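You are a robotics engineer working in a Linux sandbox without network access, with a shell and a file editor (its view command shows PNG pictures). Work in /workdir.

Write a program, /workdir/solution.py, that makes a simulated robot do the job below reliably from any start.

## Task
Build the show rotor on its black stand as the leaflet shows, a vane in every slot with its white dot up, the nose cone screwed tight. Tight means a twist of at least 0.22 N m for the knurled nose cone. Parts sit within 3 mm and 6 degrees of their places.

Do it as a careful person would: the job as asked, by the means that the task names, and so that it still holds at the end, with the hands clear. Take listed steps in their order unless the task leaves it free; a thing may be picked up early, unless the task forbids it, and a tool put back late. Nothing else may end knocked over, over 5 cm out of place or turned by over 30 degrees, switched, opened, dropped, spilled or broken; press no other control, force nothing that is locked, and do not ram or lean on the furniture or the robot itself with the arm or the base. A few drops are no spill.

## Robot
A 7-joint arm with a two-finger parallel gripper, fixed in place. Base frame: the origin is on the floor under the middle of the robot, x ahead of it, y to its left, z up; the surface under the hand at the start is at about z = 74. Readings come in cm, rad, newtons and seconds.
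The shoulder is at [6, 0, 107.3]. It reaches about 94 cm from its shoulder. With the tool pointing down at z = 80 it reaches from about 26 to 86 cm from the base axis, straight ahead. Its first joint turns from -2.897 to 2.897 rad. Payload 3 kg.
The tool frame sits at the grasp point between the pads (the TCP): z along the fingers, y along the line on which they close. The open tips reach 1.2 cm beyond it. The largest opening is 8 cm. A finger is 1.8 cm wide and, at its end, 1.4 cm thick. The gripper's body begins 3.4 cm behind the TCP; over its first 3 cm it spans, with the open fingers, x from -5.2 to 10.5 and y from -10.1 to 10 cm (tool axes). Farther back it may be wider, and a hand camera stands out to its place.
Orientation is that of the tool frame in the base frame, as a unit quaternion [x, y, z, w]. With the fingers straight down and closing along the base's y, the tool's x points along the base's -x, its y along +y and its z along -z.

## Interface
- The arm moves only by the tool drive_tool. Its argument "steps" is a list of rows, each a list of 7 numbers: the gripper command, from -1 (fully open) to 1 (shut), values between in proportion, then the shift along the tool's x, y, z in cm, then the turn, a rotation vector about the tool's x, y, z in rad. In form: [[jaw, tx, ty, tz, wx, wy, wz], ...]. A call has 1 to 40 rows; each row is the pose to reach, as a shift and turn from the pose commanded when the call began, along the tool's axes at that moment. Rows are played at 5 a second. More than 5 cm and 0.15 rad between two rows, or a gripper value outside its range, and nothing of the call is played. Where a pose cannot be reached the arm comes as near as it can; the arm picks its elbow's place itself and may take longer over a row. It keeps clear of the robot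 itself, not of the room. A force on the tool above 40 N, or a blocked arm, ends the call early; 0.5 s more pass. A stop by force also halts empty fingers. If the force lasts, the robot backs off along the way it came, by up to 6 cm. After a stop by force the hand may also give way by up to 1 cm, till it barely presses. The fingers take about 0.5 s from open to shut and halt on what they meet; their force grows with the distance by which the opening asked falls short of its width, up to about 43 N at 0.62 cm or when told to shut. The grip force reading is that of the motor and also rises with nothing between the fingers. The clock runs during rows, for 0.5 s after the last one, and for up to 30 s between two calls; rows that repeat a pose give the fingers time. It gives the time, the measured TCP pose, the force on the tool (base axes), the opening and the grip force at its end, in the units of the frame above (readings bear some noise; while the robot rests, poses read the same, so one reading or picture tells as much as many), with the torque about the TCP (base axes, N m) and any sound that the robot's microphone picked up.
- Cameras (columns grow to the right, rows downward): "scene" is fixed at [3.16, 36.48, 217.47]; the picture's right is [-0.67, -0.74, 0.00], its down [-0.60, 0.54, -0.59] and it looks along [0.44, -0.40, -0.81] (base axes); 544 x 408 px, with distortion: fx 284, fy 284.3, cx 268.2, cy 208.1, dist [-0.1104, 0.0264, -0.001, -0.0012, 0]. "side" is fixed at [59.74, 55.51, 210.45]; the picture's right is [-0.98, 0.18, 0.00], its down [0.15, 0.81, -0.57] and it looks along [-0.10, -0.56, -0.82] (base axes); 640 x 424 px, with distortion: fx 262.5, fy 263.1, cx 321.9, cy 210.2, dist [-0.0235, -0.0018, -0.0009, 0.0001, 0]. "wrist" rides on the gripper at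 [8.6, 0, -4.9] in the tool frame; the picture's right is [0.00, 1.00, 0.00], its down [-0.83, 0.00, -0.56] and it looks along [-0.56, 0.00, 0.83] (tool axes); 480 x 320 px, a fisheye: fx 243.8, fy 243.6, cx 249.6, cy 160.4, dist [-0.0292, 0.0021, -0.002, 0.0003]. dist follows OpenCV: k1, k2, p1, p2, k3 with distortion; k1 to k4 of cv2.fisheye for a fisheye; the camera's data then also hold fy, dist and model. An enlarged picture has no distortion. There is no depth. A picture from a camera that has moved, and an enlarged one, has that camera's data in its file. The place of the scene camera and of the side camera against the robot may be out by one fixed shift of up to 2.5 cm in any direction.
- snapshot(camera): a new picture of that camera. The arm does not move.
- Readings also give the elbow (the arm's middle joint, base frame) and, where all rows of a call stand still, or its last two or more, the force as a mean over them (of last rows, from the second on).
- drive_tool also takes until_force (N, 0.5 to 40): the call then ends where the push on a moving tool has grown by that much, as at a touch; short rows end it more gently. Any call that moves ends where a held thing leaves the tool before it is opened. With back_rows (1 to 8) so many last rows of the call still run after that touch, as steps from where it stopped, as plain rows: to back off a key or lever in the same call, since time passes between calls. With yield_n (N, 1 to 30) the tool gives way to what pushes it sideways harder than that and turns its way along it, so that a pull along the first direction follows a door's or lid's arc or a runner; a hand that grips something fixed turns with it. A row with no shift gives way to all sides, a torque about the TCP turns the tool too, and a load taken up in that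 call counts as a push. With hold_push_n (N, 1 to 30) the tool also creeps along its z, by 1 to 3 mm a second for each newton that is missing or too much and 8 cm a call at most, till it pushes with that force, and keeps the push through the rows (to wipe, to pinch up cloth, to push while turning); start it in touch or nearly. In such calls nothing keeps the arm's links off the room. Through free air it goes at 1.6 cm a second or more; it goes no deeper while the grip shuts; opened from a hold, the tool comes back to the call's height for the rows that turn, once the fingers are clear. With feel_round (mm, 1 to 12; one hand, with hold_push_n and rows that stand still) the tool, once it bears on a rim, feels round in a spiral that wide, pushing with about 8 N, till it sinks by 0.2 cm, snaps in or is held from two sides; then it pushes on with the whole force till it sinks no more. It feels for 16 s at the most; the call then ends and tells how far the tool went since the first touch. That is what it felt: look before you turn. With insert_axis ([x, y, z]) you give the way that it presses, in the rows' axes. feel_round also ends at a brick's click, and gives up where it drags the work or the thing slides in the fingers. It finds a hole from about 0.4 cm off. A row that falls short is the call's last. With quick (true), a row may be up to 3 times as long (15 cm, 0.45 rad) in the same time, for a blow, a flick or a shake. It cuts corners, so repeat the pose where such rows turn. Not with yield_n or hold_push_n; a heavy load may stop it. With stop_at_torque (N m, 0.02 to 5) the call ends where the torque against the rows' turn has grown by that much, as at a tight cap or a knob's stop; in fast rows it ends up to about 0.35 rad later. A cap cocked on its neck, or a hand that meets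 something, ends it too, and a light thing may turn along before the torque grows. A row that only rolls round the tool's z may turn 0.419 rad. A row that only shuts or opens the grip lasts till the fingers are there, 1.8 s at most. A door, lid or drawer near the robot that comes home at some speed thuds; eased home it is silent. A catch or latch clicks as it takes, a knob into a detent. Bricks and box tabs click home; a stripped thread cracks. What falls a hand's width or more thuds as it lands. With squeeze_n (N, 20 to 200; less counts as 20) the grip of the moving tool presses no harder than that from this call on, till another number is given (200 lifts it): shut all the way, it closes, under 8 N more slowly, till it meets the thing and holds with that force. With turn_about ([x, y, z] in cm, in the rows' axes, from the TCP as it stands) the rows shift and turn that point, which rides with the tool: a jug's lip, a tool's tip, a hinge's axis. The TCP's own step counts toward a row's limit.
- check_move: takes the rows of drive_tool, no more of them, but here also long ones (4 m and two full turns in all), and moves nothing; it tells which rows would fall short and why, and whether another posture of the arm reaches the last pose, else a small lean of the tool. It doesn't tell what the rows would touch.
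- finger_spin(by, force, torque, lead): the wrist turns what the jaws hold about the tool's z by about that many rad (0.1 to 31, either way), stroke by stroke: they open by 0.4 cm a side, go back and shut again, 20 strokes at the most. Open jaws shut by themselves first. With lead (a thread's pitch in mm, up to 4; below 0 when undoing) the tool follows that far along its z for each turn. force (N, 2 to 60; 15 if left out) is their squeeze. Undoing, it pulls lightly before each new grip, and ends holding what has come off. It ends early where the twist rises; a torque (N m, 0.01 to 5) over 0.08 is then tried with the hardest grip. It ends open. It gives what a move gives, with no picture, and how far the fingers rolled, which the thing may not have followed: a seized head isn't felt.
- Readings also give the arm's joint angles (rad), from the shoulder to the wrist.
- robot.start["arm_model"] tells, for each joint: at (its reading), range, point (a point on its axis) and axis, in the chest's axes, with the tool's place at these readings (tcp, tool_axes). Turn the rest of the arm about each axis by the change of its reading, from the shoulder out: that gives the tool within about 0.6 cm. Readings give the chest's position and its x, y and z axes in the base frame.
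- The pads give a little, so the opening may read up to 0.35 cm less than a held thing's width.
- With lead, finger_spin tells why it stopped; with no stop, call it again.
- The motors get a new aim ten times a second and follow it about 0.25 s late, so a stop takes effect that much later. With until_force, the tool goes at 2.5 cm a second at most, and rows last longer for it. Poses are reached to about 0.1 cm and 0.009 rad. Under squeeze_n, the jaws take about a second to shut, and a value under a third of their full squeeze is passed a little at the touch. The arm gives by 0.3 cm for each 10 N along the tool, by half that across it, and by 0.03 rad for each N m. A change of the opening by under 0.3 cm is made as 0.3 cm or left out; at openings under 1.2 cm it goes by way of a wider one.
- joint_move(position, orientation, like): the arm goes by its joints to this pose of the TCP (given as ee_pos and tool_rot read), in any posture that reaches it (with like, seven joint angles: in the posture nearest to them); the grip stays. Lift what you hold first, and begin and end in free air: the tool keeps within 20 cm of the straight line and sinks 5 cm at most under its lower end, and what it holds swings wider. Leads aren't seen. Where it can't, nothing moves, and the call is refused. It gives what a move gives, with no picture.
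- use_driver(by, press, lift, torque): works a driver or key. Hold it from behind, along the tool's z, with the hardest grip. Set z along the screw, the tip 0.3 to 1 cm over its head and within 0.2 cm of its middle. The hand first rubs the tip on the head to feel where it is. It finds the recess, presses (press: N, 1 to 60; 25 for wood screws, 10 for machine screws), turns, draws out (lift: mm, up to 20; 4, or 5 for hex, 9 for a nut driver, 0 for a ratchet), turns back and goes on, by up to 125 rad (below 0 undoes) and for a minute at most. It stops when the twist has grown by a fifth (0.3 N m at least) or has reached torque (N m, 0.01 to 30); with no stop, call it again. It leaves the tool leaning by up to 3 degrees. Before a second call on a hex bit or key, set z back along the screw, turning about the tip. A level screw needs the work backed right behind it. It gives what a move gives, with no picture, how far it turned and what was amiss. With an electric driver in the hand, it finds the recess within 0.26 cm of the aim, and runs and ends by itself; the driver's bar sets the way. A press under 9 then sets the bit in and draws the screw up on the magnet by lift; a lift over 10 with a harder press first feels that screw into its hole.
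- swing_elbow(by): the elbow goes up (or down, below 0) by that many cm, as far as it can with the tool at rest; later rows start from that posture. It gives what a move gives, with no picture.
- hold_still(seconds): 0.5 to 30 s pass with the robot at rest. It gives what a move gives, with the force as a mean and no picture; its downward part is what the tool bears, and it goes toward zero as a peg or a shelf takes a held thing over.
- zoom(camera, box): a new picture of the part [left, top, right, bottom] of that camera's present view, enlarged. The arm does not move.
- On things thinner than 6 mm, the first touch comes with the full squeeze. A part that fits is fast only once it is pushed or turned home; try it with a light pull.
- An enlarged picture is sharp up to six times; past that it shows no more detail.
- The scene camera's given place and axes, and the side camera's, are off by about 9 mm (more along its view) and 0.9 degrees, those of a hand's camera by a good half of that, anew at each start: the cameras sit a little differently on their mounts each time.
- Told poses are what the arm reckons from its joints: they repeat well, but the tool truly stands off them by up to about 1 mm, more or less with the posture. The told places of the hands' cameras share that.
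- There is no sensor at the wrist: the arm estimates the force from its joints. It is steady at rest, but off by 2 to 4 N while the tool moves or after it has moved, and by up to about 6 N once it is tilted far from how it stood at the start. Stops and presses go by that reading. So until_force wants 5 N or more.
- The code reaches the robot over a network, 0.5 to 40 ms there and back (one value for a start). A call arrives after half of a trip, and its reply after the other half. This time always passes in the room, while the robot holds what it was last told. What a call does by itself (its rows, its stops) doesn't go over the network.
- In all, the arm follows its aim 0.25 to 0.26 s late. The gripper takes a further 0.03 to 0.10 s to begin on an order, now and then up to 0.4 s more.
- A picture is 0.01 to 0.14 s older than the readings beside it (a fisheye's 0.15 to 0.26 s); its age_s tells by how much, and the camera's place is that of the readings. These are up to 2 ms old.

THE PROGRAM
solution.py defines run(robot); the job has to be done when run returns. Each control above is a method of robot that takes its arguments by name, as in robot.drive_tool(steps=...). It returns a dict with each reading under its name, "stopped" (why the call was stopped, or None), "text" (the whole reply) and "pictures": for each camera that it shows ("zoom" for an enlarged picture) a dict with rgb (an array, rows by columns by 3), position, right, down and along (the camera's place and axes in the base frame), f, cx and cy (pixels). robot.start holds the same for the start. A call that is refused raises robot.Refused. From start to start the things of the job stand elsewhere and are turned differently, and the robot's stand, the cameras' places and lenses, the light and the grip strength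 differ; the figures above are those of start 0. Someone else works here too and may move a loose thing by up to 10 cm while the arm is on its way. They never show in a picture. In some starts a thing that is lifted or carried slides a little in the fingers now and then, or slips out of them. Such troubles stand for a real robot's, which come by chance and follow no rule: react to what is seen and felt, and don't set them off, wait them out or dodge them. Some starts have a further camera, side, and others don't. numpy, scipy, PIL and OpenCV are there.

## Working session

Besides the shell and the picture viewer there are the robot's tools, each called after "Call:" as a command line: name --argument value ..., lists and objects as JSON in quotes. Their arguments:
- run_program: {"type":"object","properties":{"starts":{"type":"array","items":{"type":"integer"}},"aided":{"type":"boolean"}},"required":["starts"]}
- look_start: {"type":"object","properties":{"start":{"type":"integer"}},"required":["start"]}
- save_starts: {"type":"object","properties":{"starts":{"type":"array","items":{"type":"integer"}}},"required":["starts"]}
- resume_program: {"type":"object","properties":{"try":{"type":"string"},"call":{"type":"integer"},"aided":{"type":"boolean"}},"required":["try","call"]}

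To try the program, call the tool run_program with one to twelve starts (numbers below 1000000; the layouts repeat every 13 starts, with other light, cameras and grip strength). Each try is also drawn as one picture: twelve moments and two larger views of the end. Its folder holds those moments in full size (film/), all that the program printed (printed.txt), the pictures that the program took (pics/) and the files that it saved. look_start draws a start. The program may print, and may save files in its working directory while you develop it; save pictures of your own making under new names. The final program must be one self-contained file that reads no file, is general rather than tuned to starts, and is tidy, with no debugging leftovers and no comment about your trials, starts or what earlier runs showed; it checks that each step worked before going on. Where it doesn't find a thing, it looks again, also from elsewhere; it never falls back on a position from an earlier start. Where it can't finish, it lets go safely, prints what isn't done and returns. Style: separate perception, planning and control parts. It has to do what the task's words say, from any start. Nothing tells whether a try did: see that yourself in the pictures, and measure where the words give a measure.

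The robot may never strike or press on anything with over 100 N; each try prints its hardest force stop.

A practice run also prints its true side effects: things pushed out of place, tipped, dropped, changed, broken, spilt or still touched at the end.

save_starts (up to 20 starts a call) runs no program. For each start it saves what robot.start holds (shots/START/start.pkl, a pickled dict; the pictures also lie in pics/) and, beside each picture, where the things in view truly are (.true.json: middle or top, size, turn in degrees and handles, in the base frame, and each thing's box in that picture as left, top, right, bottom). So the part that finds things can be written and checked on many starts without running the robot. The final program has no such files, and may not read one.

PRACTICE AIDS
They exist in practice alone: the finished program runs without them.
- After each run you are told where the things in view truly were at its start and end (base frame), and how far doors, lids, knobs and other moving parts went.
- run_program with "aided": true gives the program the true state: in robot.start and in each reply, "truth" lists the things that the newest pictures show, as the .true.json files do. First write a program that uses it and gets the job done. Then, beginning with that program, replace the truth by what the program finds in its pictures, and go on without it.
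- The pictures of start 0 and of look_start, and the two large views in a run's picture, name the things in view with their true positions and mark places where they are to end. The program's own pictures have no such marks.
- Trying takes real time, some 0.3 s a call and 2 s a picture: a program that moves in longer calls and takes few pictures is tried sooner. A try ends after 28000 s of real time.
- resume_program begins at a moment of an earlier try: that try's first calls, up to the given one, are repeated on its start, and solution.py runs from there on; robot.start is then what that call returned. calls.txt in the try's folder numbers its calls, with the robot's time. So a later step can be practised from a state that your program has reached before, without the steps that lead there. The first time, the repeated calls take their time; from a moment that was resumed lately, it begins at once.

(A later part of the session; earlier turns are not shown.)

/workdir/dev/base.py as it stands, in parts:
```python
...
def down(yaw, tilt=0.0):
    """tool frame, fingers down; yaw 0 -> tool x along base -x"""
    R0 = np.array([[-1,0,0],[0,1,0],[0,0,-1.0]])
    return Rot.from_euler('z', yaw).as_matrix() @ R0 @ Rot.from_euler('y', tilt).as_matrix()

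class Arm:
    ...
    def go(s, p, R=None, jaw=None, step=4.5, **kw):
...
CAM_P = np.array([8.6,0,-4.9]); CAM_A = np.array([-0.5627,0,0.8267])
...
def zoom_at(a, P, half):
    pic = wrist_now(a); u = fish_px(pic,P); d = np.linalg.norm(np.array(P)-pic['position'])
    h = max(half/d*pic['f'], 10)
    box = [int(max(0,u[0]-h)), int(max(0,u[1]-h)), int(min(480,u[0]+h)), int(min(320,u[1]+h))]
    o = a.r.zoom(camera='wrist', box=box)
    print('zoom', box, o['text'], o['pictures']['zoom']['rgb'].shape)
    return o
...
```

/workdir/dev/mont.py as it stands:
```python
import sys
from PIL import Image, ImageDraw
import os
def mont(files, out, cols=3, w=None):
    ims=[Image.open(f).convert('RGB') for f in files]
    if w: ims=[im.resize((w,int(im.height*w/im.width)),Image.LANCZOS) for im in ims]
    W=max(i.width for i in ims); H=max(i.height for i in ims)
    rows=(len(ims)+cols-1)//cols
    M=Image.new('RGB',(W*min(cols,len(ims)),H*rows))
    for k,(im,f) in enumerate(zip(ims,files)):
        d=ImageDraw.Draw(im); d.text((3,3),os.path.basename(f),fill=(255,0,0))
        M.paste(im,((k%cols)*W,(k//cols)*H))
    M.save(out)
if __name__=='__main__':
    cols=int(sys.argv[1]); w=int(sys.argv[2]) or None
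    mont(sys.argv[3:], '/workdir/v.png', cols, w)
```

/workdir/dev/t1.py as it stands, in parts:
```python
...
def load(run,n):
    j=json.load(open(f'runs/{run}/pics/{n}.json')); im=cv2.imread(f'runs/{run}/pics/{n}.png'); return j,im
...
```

View /workdir/v.png

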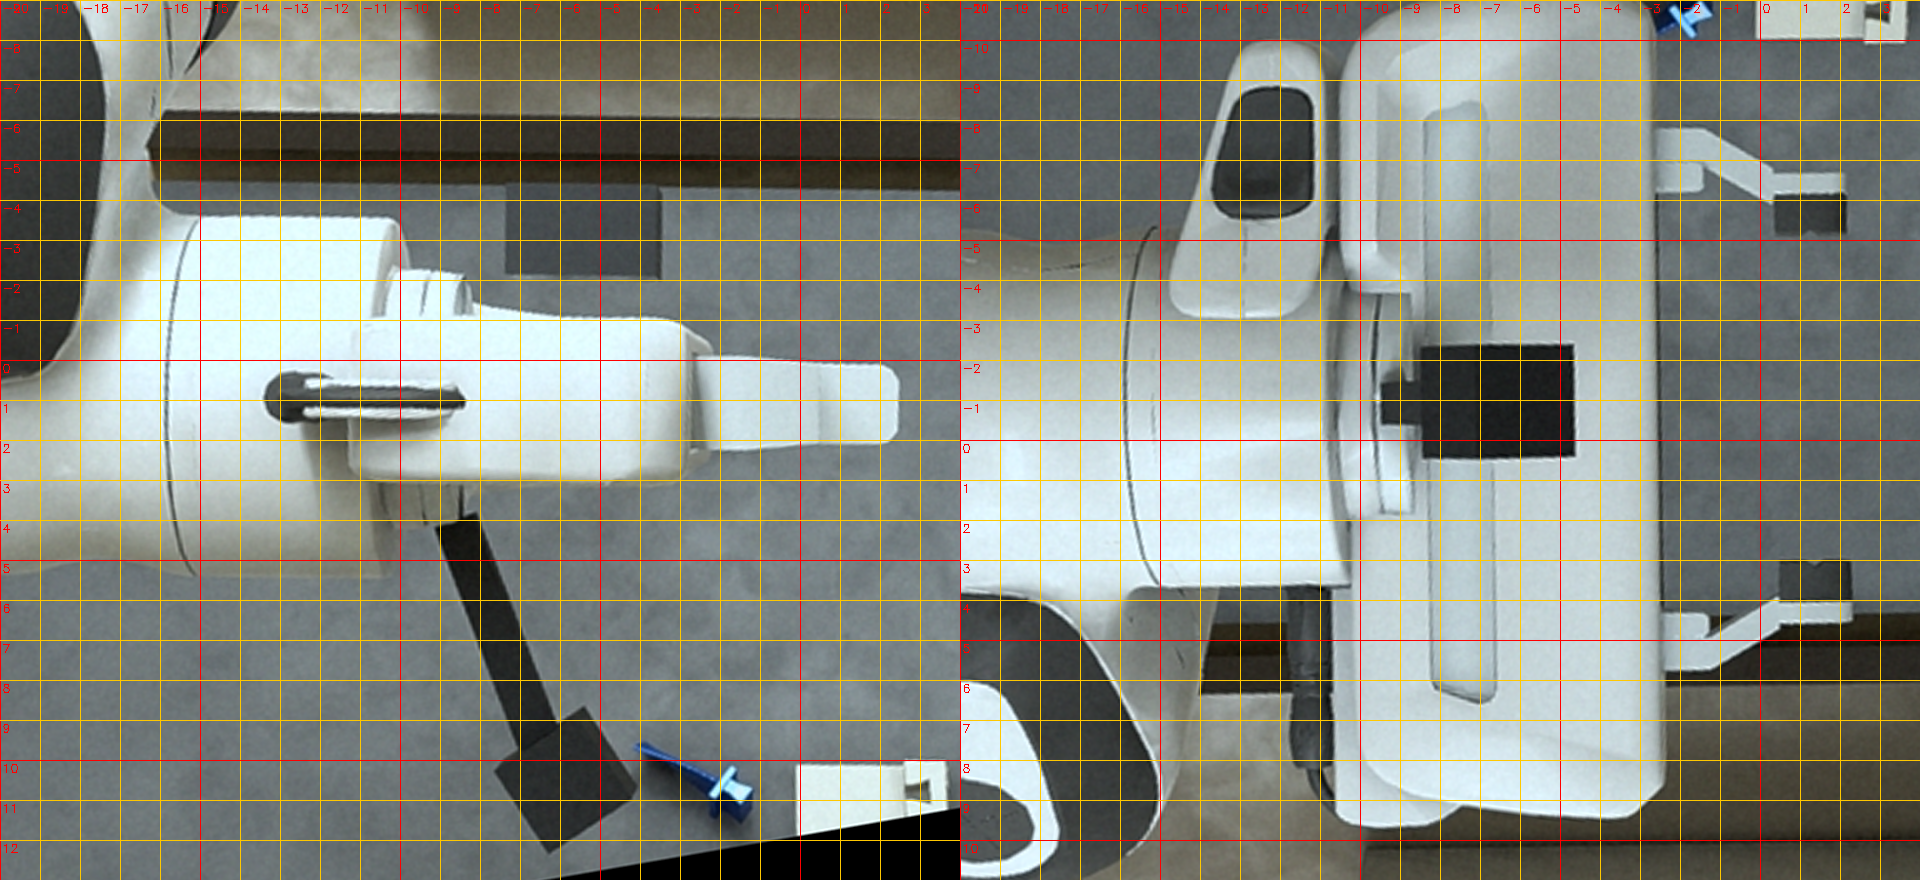

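```bash
cd /workdir; python3 dev/mont.py 4 480 $(for s in 1 2 3 4 5 6 7 8 9 10 11 12; do echo shots/$s/pics/000_scene.png; done); cp v.png v2.png; python3 dev/mont.py 4 480 $(for s in 1 2 3 4 5 6 7 8 9 10 11 12; do echo shots/$s/pics/000_wrist.png; done)
```

```text
(no output)
```

View /workdir/v2.png

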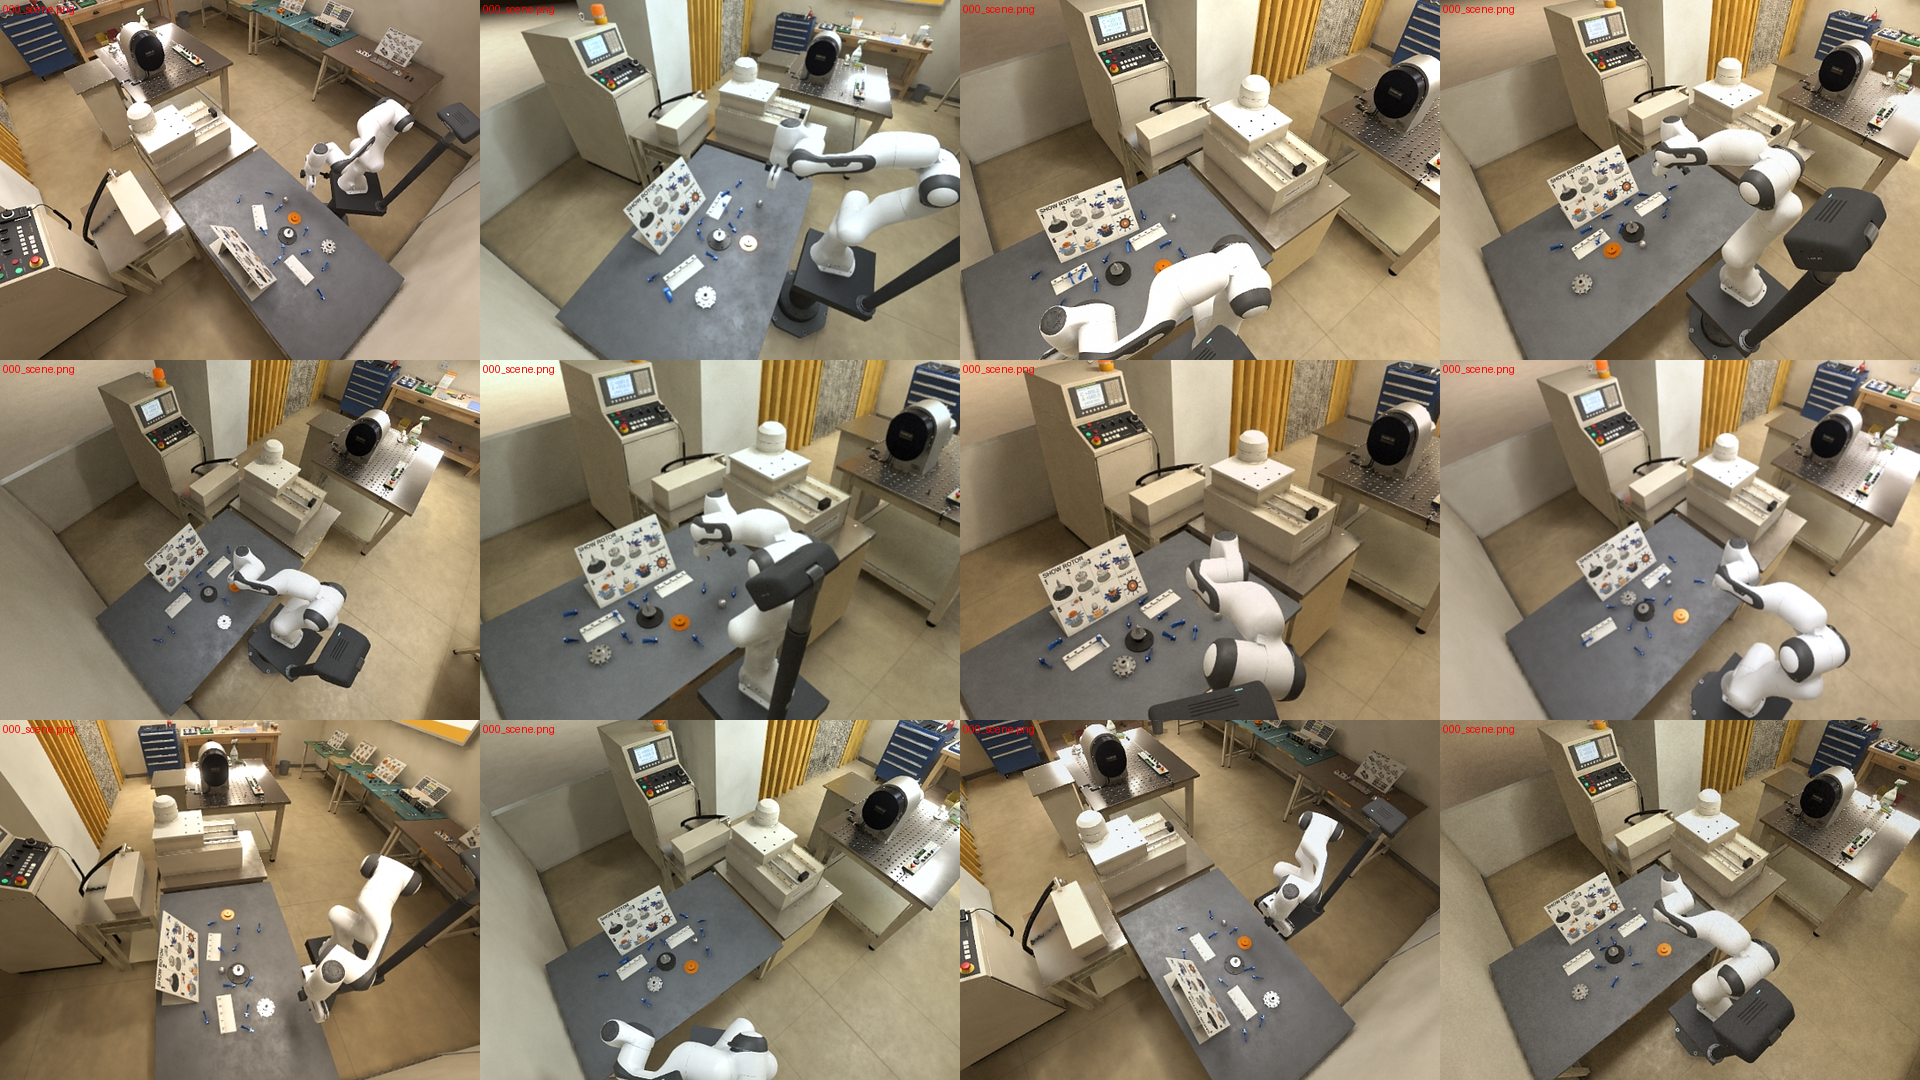

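View /workdir/v.png

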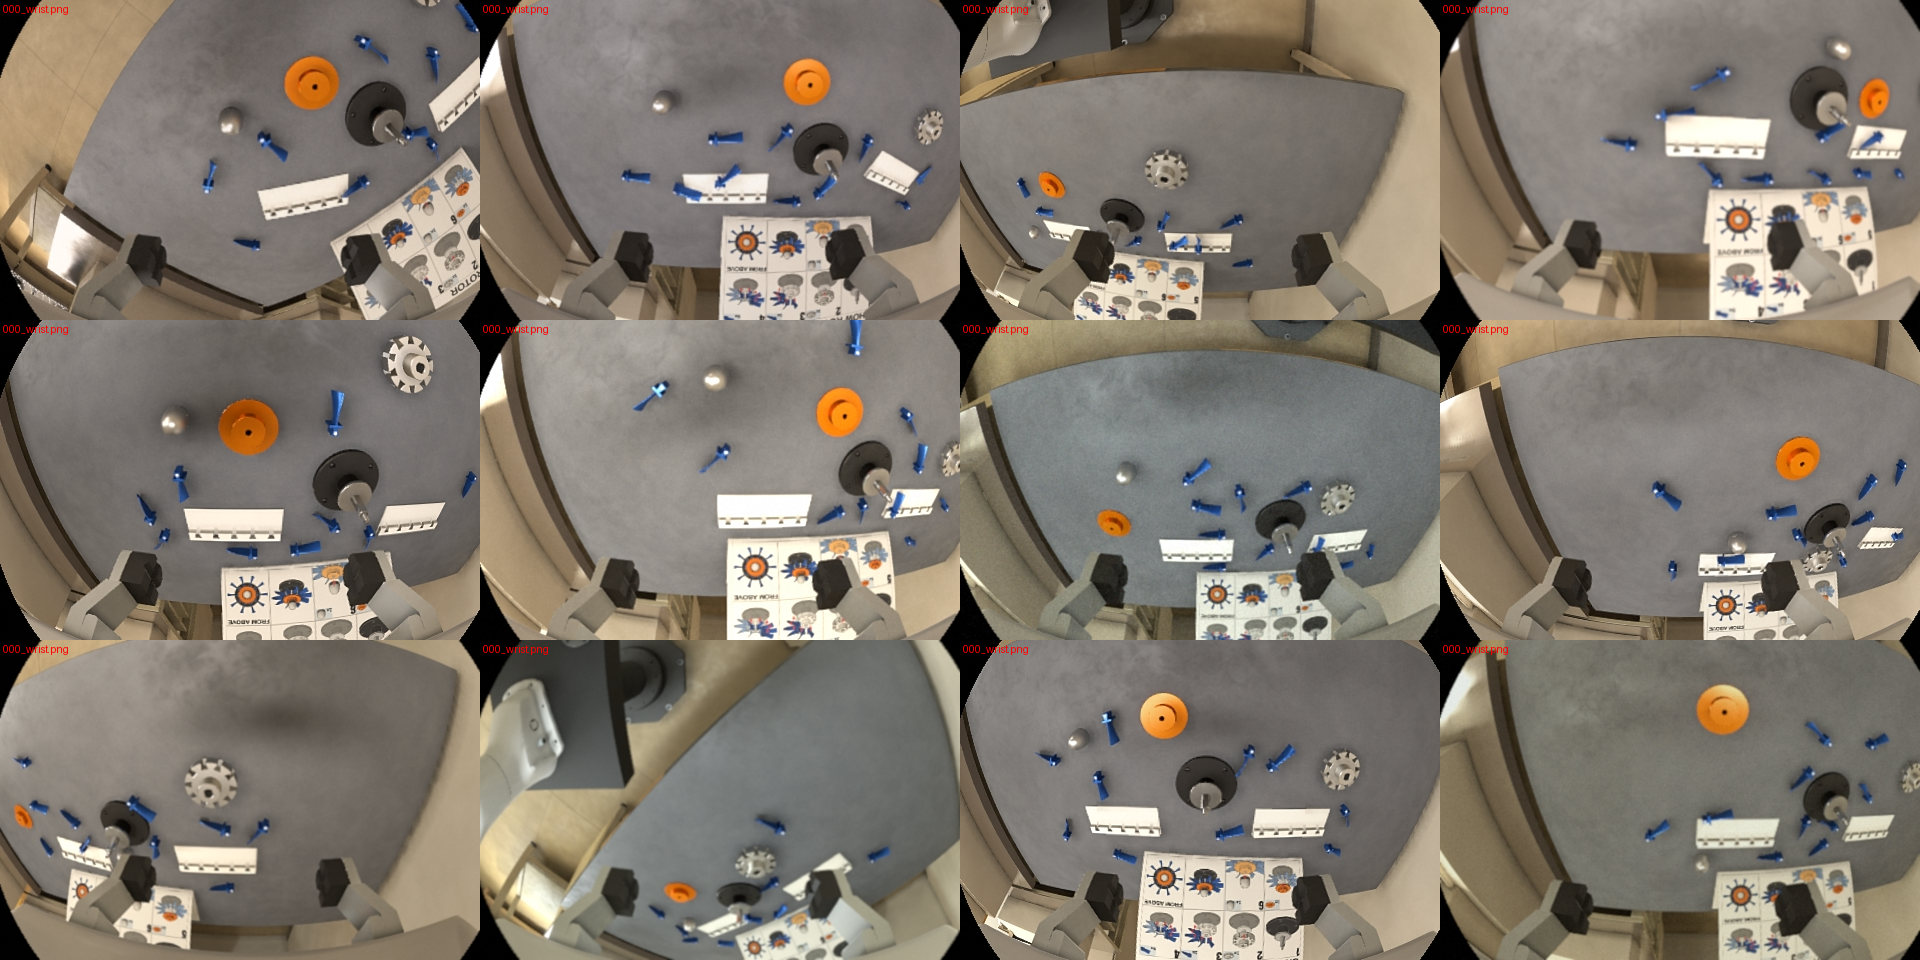

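```bash
cd /workdir; cat >> dev/base.py <<'EOF'

import json
LOG=[]
def note(tag,o,a):
    LOG.append(dict(tag=tag,ee=a.last['ee_pos'],rot=a.last['tool_rot'],q=a.last['joint angles'],width=a.last['width'],pic=o['pictures']['zoom']))
def save(): pickle.dump(LOG,open('log.pkl','wb'))
def jgo(a,p,R):
    try:
        o=a.r.joint_move(position=[float(t) for t in p], orientation=[float(t) for t in Rot.from_matrix(R).as_quat()])
    except a.r.Refused as e:
        print('refused',e); return False
    a.last=o; a.p=np.array(p,float); a.R=R
    return True
def view(a,P,dist,yaw,tilt,roll=0,safe=100):
    R = down(yaw, tilt)@Rot.from_euler('x',roll).as_matrix()
    p = np.array(P,float) - R@(CAM_P + CAM_A*dist)
    a.go([a.p[0],a.p[1],max(safe,a.p[2])])
    if not jgo(a,[p[0],p[1],max(safe,p[2])],R): return False
    a.go(p,R); a.go(p,R)
    return True
EOF
cat dev/base.py > solution.py; cat >> solution.py <<'EOF'

def run(robot):
    a = Arm(robot)
    V=[45.0,12.2,75.2]; S=[55.3,14.5,82]; PL=[46.1,1.4,75]
    D=[52.8,42.8,76.1]; V2=[55.4,51,75.2]; V3=[34.6,23,75.2]
    for yaw,tilt in ((0,0.6),(0,0),(1.2,0.5),(1.2,-0.1),(2.4,0.5),(2.4,0.0),(3.3,0.3),(-0.9,0.5),(-0.9,-0.1)):
        if view(a,[53.5,46,76],22,yaw,tilt,safe=96):
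            note('disc',zoom_at(a,D,5.3),a); note('vane2',zoom_at(a,V2,3.9),a)
    a.go([45,25,104])
    for yaw,tilt in ((0,0.6),(0,-0.1),(1.4,0.5),(1.4,-0.2),(2.6,0.3),(-1.2,0.5),(-1.2,-0.2),(-2.2,0.3)):
        if view(a,[51,10,80],25,yaw,tilt,safe=100):
            note('stand',zoom_at(a,[55.3,14.5,79],8),a); note('shaft',zoom_at(a,[55.3,14.5,83],4.3),a); note('plate',zoom_at(a,PL,5),a); note('vane',zoom_at(a,V,3.9),a)
    save()
EOF
```

```text
(no output)
```

Call:
run_program --starts '[0]'

```text
start 0: the program ran to its end; ended at 89 s after 119 calls; force stops 0; side effects: none; picture: runs/005_start0/film.png
truly, at the start (base frame, cm): slotted rotor disc middle [52.8, 42.8, 76.1], turned 79.0 degrees; locking plate middle [46.1, 1.4, 75.0], turned 176.0 degrees; rotor vane middle [55.4, 51.0, 75.2], turned -1.0 degrees; rotor vane middle [76.4, 50.9, 75.2], turned -6.0 degrees; rotor vane middle [62.2, 22.0, 75.2], turned 161.0 degrees; rotor vane middle [59.0, 31.3, 75.2], turned -36.0 degrees; rotor vane middle [34.6, 23.0, 75.2], turned 130.0 degrees; rotor vane middle [54.0, 24.2, 75.2], turned -154.0 degrees; rotor vane middle [64.8, 10.5, 75.2], turned -146.0 degrees; rotor vane middle [58.3, -12.1, 75.2], turned -147.0 degrees; rotor vane middle [56.4, -4.0, 75.2], turned -26.0 degrees; rotor vane middle [45.0, 12.2, 75.2], turned 133.0 degrees; knurled nose cone middle [87.6, -8.5, 76.1], turned 46.0 degrees; vane holder middle [67.4, -4.0, 74.7], turned -90.0 degrees
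truly, at the end (base frame, cm): slotted rotor disc middle [52.8, 42.8, 76.1], turned 79.0 degrees; locking plate middle [46.1, 1.4, 75.0], turned 176.0 degrees; rotor vane middle [55.4, 51.0, 75.2], turned -1.0 degrees; rotor vane middle [76.4, 50.9, 75.2], turned -6.0 degrees; rotor vane middle [62.2, 22.0, 75.2], turned 161.0 degrees; rotor vane middle [59.0, 31.3, 75.2], turned -36.0 degrees; rotor vane middle [34.6, 23.0, 75.2], turned 130.0 degrees; rotor vane middle [54.0, 24.2, 75.2], turned -154.0 degrees; rotor vane middle [64.8, 10.5, 75.2], turned -146.0 degrees; rotor vane middle [58.3, -12.1, 75.2], turned -147.0 degrees; rotor vane middle [56.4, -4.0, 75.2], turned -26.0 degrees; rotor vane middle [45.0, 12.2, 75.2], turned 133.0 degrees; knurled nose cone middle [87.6, -8.5, 76.1], turned 46.0 degrees; vane holder middle [67.4, -4.0, 74.7], turned -90.0 degrees; show rotor leaflet middle [85.5, 20.6, 87.3], turned -91.0 degrees; vane holder middle [67.4, 36.0, 74.7], turned -90.0 degrees
s own (480, 480, 3)
zoom [235, 81, 298, 144] 7.11 times; it has an f, cx and cy of its own (480, 480, 3)
zoom [220, 116, 354, 250] 3.20 times; it has an f, cx and cy of its own (480, 480, 3)
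zoom [251, 170, 330, 249] 5.47 times; it has an f, cx and cy of its own (480, 480, 3)
zoom [129, 55, 216, 142] 4.36 times; it has an f, cx and cy of its own (480, 480, 3)
zoom [233, 52, 306, 125] 5.72 times; it has an f, cx and cy of its own (480, 480, 3)
zoom [146, 135, 289, 278] 2.88 times; it has an f, cx and cy of its own (480, 480, 3)
zoom [168, 173, 257, 263] 4.69 times; it has an f, cx and cy of its own (480, 480, 3)
zoom [237, 43, 316, 122] 5.11 times; it has an f, cx and cy of its own (480, 480, 3)
zoom [268, 135, 331, 197] 7.14 times; it has an f, cx and cy of its own (480, 480, 3)
zoom [155, 119, 286, 250] 3.32 times; it has an f, cx and cy of its own (480, 480, 3)
zoom [180, 174, 256, 250] 5.72 times; it has an f, cx and cy of its own (480, 480, 3)
zoom [234, 7, 334, 107] 3.51 times; it has an f, cx and cy of its own (480, 480, 3)
zoom [269, 107, 332, 171] 7.04 times; it has an f, cx and cy of its own (480, 480, 3)
zoom [118, 72, 265, 220] 2.76 times; it has an f, cx and cy of its own (480, 480, 3)
zoom [136, 110, 228, 202] 4.61 times; it has an f, cx and cy of its own (480, 480, 3)
zoom [287, 109, 365, 186] 5.31 times; it has an f, cx and cy of its own (480, 480, 3)
zoom [228, 166, 287, 226] 7.34 times; it has an f, cx and cy of its own (480, 480, 3)
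zoom [227, 62, 374, 209] 2.79 times; it has an f, cx and cy of its own (480, 480, 3)
zoom [263, 89, 356, 182] 4.57 times; it has an f, cx and cy of its own (480, 480, 3)
zoom [151, 167, 227, 243] 5.49 times; it has an f, cx and cy of its own (480, 480, 3)
zoom [177, 91, 240, 154] 7.07 times; it has an f, cx and cy of its own (480, 480, 3)
zoom [226, 56, 384, 214] 2.52 times; it has an f, cx and cy of its own (480, 480, 3)
zoom [264, 116, 360, 212] 4.48 times; it has an f, cx and cy of its own (480, 480, 3)
zoom [157, 130, 229, 202] 6.13 times; it has an f, cx and cy of its own (480, 480, 3)
zoom [168, 66, 240, 137] 5.91 times; it has an f, cx and cy of its own (480, 480, 3)
zoom [179, 21, 335, 178] 2.57 times; it has an f, cx and cy of its own (480, 480, 3)
zoom [208, 52, 308, 152] 4.30 times; it has an f, cx and cy of its own (480, 480, 3)
zoom [220, 182, 292, 254] 6.11 times; it has an f, cx and cy of its own (480, 480, 3)
zoom [169, 131, 230, 193] 7.34 times; it has an f, cx and cy of its own (480, 480, 3)
```

```bash
cd /workdir; ls runs/005_start0; grep -i -E "refus|stop" runs/005_start0/printed.txt; cat > dev/t2.py <<'EOF'
import pickle, numpy as np, cv2, sys
from scipy.spatial.transform import Rotation as Rot
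L=pickle.load(open('runs/005_start0/log.pkl','rb'))
for l in L:
    if l['tag'] in('disc','stand'):
        R=Rot.from_quat(l['rot']).as_matrix(); w=l['pic']
        print(l['tag'],l['ee'],np.round(R.T@(w['position']-l['ee']),2),np.round(R.T@w['along'],3),np.round(R.T@w['right'],3),w['f'],w['cx'],w['cy'], w['position'])
ims=[l['pic']['rgb'][...,::-1] for l in L if l['tag'] in('vane2','vane')]
ims=[cv2.resize(i,(320,320),interpolation=cv2.INTER_AREA) for i in ims]
while len(ims)%6: ims.append(ims[0]*0)
cv2.imwrite('v.png',np.vstack([np.hstack(ims[i:i+6]) for i in range(0,len(ims),6)]))
EOF
python3 dev/t2.py
```

```text
calls.txt
film
film.png
log.pkl
pics
printed.txt
solution.py
disc [57.85, 45.97, 89.1] [ 8.66  0.09 -4.8 ] [-0.562  0.     0.827] [0.001 1.    0.001] 928.5 387.8 271.8 [53.4  46.07 97.95]
disc [49.71, 46.02, 89.31] [ 8.7   0.05 -4.84] [-0.563  0.001  0.826] [ 0.001  1.    -0.   ] 910.2 393.7 262.9 [41.01 46.08 94.15]
disc [54.6, 48.86, 89.47] [ 8.57  0.13 -4.89] [-0.561 -0.     0.828] [0.    1.    0.001] 904.5 265.5 387.8 [52.56 44.08 97.86]
disc [51.68, 41.26, 88.87] [ 8.56  0.12 -4.85] [-0.564  0.     0.826] [-0.  1. -0.] 833.3 267.8 351.2 [48.28 32.93 92.86]
disc [51.26, 48.02, 89.43] [ 8.48  0.02 -4.93] [-0.563 -0.     0.827] [0.001 1.    0.001] 923.6 113.3 312.1 [55.   44.61 97.83]
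disc [56.29, 43.46, 89.27] [ 8.47 -0.   -4.84] [-0.563 -0.001  0.827] [0.    1.    0.001] 886.3 111.8 297.2 [62.52 37.77 94.16]
disc [53.19, 45.98, 89.8] [ 8.52 -0.08 -4.85] [-0.562  0.     0.827] [-0.  1. -0.] 945.5 102.7 180.6 [59.78 47.14 96.97]
disc [55.44, 43.59, 89.48] [ 8.7  -0.05 -4.83] [-0.562  0.001  0.827] [ 0.001  1.    -0.   ] 929.4 363.8 142.7 [52.08 47.71 97.89]
disc [50.36, 49.99, 88.83] [ 8.7  -0.03 -4.89] [-0.563  0.002  0.827] [ 0.001  1.    -0.001] 993.7 359.4 160.2 [44.68 57.17 92.81]
stand [55.41, 9.98, 96.11] [ 8.69  0.11 -4.8 ] [-0.563 -0.     0.827] [-0.  1.  0.] 683.3 98.5 102.6 [ 50.96  10.12 104.98]
stand [43.92, 10.01, 95.17] [ 8.69  0.06 -4.88] [-0.562  0.001  0.827] [ 0.001  1.    -0.001] 779.9 100.5 154.3 [34.79 10.08 99.16]
stand [51.48, 12.66, 96.47] [ 8.51  0.1  -4.93] [-0.562  0.001  0.827] [ 0.  1. -0.] 701.9 353.7 78.5 [ 50.5    7.63 104.87]
stand [49.57, 1.6, 94.36] [ 8.51  0.09 -4.86] [-0.562 -0.     0.827] [-0.  1.  0.] 808.7 351.3 147.1 [47.89 -7.56 97.43]
stand [51.46, 9.66, 96.71] [ 8.5  -0.01 -4.92] [-0.561 -0.001  0.828] [-0.     1.     0.001] 672.9 433.4 290.3 [ 57.19   6.25 103.92]
stand [51.98, 7.42, 96.46] [ 8.7  -0.03 -4.83] [-0.564 -0.001  0.826] [-0.001  1.     0.   ] 679.7 67.1 326.8 [ 49.99  12.35 104.87]
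stand [47.96, 17.89, 94.41] [ 8.73 -0.07 -4.88] [-0.562  0.001  0.827] [-0.     1.    -0.001] 614.4 64.0 323.5 [44.45 26.74 97.48]
stand [51.35, 10.47, 96.72] [ 8.6  -0.11 -4.85] [-0.562 -0.     0.827] [-0.001  1.    -0.   ] 626.7 214.8 432.2 [ 55.23  16.06 103.88]
```

View /workdir/v.png

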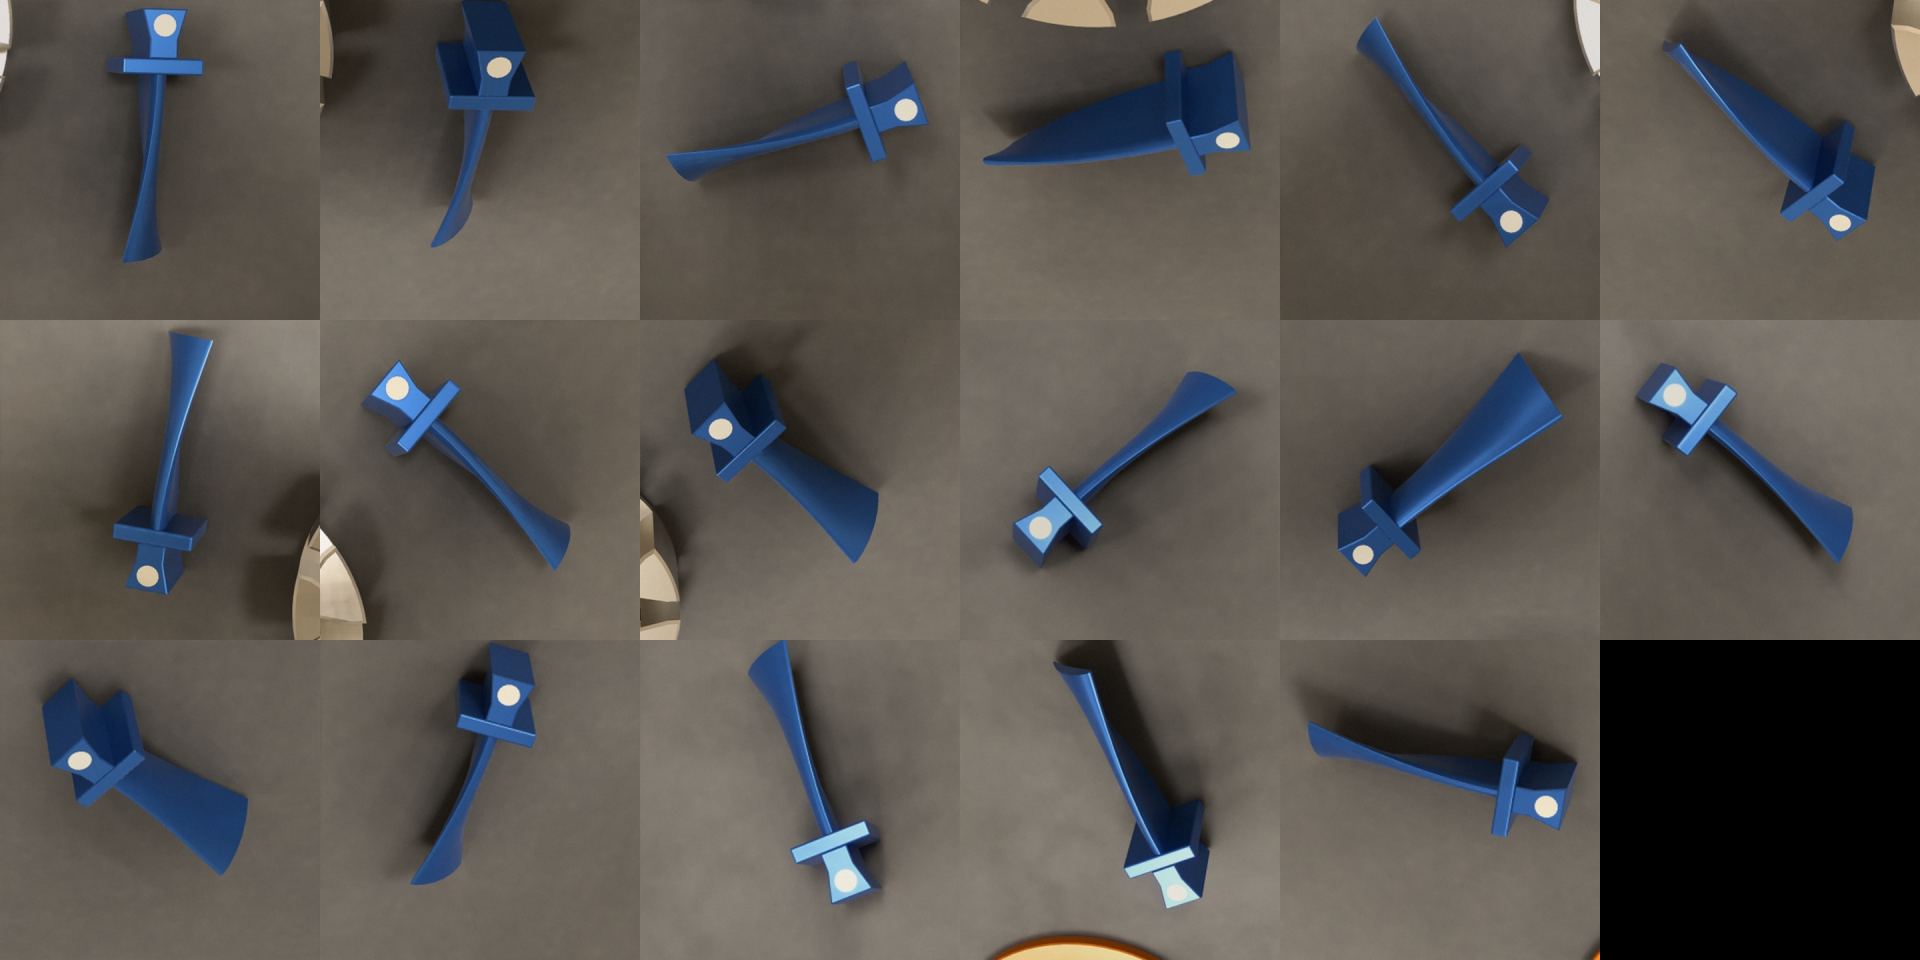

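```bash
cd /workdir; cat > dev/t3.py <<'EOF'
import pickle, numpy as np, cv2, sys
from scipy.spatial.transform import Rotation as Rot
from scipy.optimize import least_squares
L=pickle.load(open('runs/005_start0/log.pkl','rb'))
ang=np.arctan2(0.5627,0.8267)
M=np.array([[0,1,0],[-np.cos(ang),0,-np.sin(ang)],[-np.sin(ang),0,np.cos(ang)]]).T  # cam axes in tool
def camR(w):
    R=np.column_stack([w['right'],w['down'],w['along']]); u,s,vt=np.linalg.svd(R); return u@vt
obs=[]
for l in L:
    w=l['pic']; Rt=camR(w)@M.T
    if l['tag'] in ('vane','vane2'):
        c=w['position']-(np.array(l['ee'])+Rt@[8.6,0,-4.88])
        im=w['rgb'].astype(float)
        s=(im[...,0]-im[...,2])
        blue=cv2.morphologyEx((s<-25).astype('u1'),cv2.MORPH_CLOSE,np.ones((3,3)))
        n,lab,st,ce=cv2.connectedComponentsWithStats((1-blue).astype('u1'),connectivity=4)
        k=[i for i in range(1,n) if 300<st[i,4]<2500 and im[lab==i].mean()>170]
        print(l['tag'],np.round(c,3),[st[i,4] for i in k])
        if len(k)==1: obs.append((l['tag'],w,ce[k[0]]))
def res(x):
    r=[]
    for tag,w,uv in obs:
        R=camR(w); p=w['position']+R@x[:3]; R=R@Rot.from_rotvec(x[3:6]).as_matrix()
        P=x[6:9] if tag=='vane' else x[9:12]
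        q=R.T@(P-p); r+=list((np.array([w['cx']+w['f']*q[0]/q[2],w['cy']+w['f']*q[1]/q[2]])-uv)*q[2]/w['f'])
    return np.array(r)
s=least_squares(res,np.r_[np.zeros(6),45,12,76.4,53,51,76.4])
print(np.round(s.x,4),np.degrees(s.x[3:6])); print(np.round(s.fun.reshape(-1,2)*10,2))
print(np.sqrt(np.diag(np.linalg.inv(s.jac.T@s.jac)))*s.fun.std())
np.save('dev/cal0.npy',s.x[:6])
EOF
python3 dev/t3.py
```

```text
vane2 [-0.098  0.091 -0.029] [np.int32(835)]
vane2 [-0.096  0.062 -0.033] [np.int32(928)]
vane2 [-0.118  0.064 -0.014] [np.int32(873)]
vane2 [-0.094  0.088 -0.009] [np.int32(673)]
vane2 [-0.111  0.072 -0.015] [np.int32(874)]
vane2 [-0.096  0.095 -0.039] [np.int32(632)]
vane2 [-0.078  0.072 -0.05 ] [np.int32(853)]
vane2 [-0.103  0.071 -0.002] [np.int32(898)]
vane2 [-0.077  0.071 -0.001] [np.int32(868)]
vane [-0.118  0.11  -0.018] [np.int32(846)]
vane [-0.088  0.074 -0.012] [np.int32(722)]
vane [-0.091  0.117  0.004] [np.int32(857)]
vane [-0.075  0.1   -0.006] [np.int32(741)]
vane [-0.07   0.06   0.002] [np.int32(812)]
vane [-0.071  0.077  0.011] [np.int32(894)]
vane [-0.112  0.101 -0.041] [np.int32(702)]
vane [-0.088  0.077 -0.026] [np.int32(855)]
[-5.21000e-02  3.95600e-01  1.62500e+00 -7.10000e-03  6.50000e-03
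 -1.03000e-02  4.70711e+01  1.02873e+01  7.65931e+01  5.26013e+01
  5.07964e+01  7.63597e+01] [-0.40835751  0.37131032 -0.58990192]
[[ 0.03  0.07]
 [-0.02  0.02]
 [-0.09  0.07]
 [ 0.03 -0.07]
 [-0.11 -0.13]
 [ 0.04  0.12]
 [ 0.15  0.18]
 [ 0.14 -0.05]
 [-0.1  -0.12]
 [-0.04  0.24]
 [-0.02 -0.21]
 [-0.03 -0.2 ]
 [ 0.03  0.04]
 [-0.07  0.09]
 [ 0.03 -0.22]
 [ 0.05  0.17]
 [-0.02  0.  ]]
[2.35938745e-02 3.68598698e-02 1.34614534e+00 1.12636235e-03
 1.04345001e-03 3.30187591e-03 2.21489547e-01 1.89753622e-02
 1.91617567e-01 5.76087339e-02 3.14722807e-01 2.54322521e-02]
```

```bash
cd /workdir; cat >> dev/t3.py <<'EOF'
s=least_squares(lambda x: np.r_[res(x),(x[8]-x[11])*5],s.x)
print(np.round(s.x,4),np.degrees(s.x[3:6]),s.fun.std()); x=s.x; np.save('dev/cal0.npy',x[:6])
def ortho(w,c,half,yaw=0,n=600,ex=None,ey=None):
    R=camR(w); p=w['position']+R@x[:3]; R=R@Rot.from_rotvec(x[3:6]).as_matrix()
    a=(np.arange(n)-n/2)/n*2*half; A,B=np.meshgrid(a,-a)
    if ex is None: ex=np.array([np.cos(yaw),np.sin(yaw),0]); ey=np.array([-np.sin(yaw),np.cos(yaw),0])
    q=(np.array(c)+A[...,None]*ex+B[...,None]*ey-p)@R
    o=cv2.remap(w['rgb'][...,::-1].copy(),(w['cx']+w['f']*q[...,0]/q[...,2]).astype('f4'),(w['cy']+w['f']*q[...,1]/q[...,2]).astype('f4'),cv2.INTER_CUBIC)
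    return o
def ticks(o,half,step):
    n=o.shape[0]
    for k in np.arange(-np.floor(half/step)*step,half,step):
        t=int(round(n/2+k/half*n/2))
        for k2 in np.arange(-np.floor(half/step)*step,half,step):
            t2=int(round(n/2+k2/half*n/2)); cv2.circle(o,(t,t2),1,(0,0,255),-1)
        cv2.putText(o,'%.1f'%k,(t-8,10),0,0.35,(0,255,255)); cv2.putText(o,'%.1f'%-k,(0,t+3),0,0.35,(0,255,255))
    return o
T=lambda t:[l['pic'] for l in L if l['tag']==t]
if __name__=='__main__':
    avg=lambda t,c,h,yaw=0,idx=None: np.mean([ortho(w,c,h,yaw,640) for i,w in enumerate(T(t)) if idx is None or i in idx],0).astype('u1')
    a=ticks(avg('disc',[52.8,42.8,76.2],4.8,np.radians(79),[0,2,4,7]),4.8,0.5)
    b=ticks(avg('disc',[52.8,42.8,78.3],2.4,np.radians(79),[0,2,4,7]),2.4,0.5)
    c=ticks(avg('vane2',x[9:12],1.4,np.radians(-1),[0,2,4,7]),1.4,0.2)
    cv2.imwrite('v.png',np.hstack([a,b,c]))
EOF
python3 dev/t3.py | tail -3
```

```text
[-5.94000e-02  4.23700e-01  1.54200e-01 -7.00000e-03  6.70000e-03
 -1.03000e-02  4.68291e+01  1.03013e+01  7.63837e+01  5.25410e+01
  5.11401e+01  7.63836e+01] [-0.40132848  0.38138303 -0.58731773] 0.011062806447573048
```

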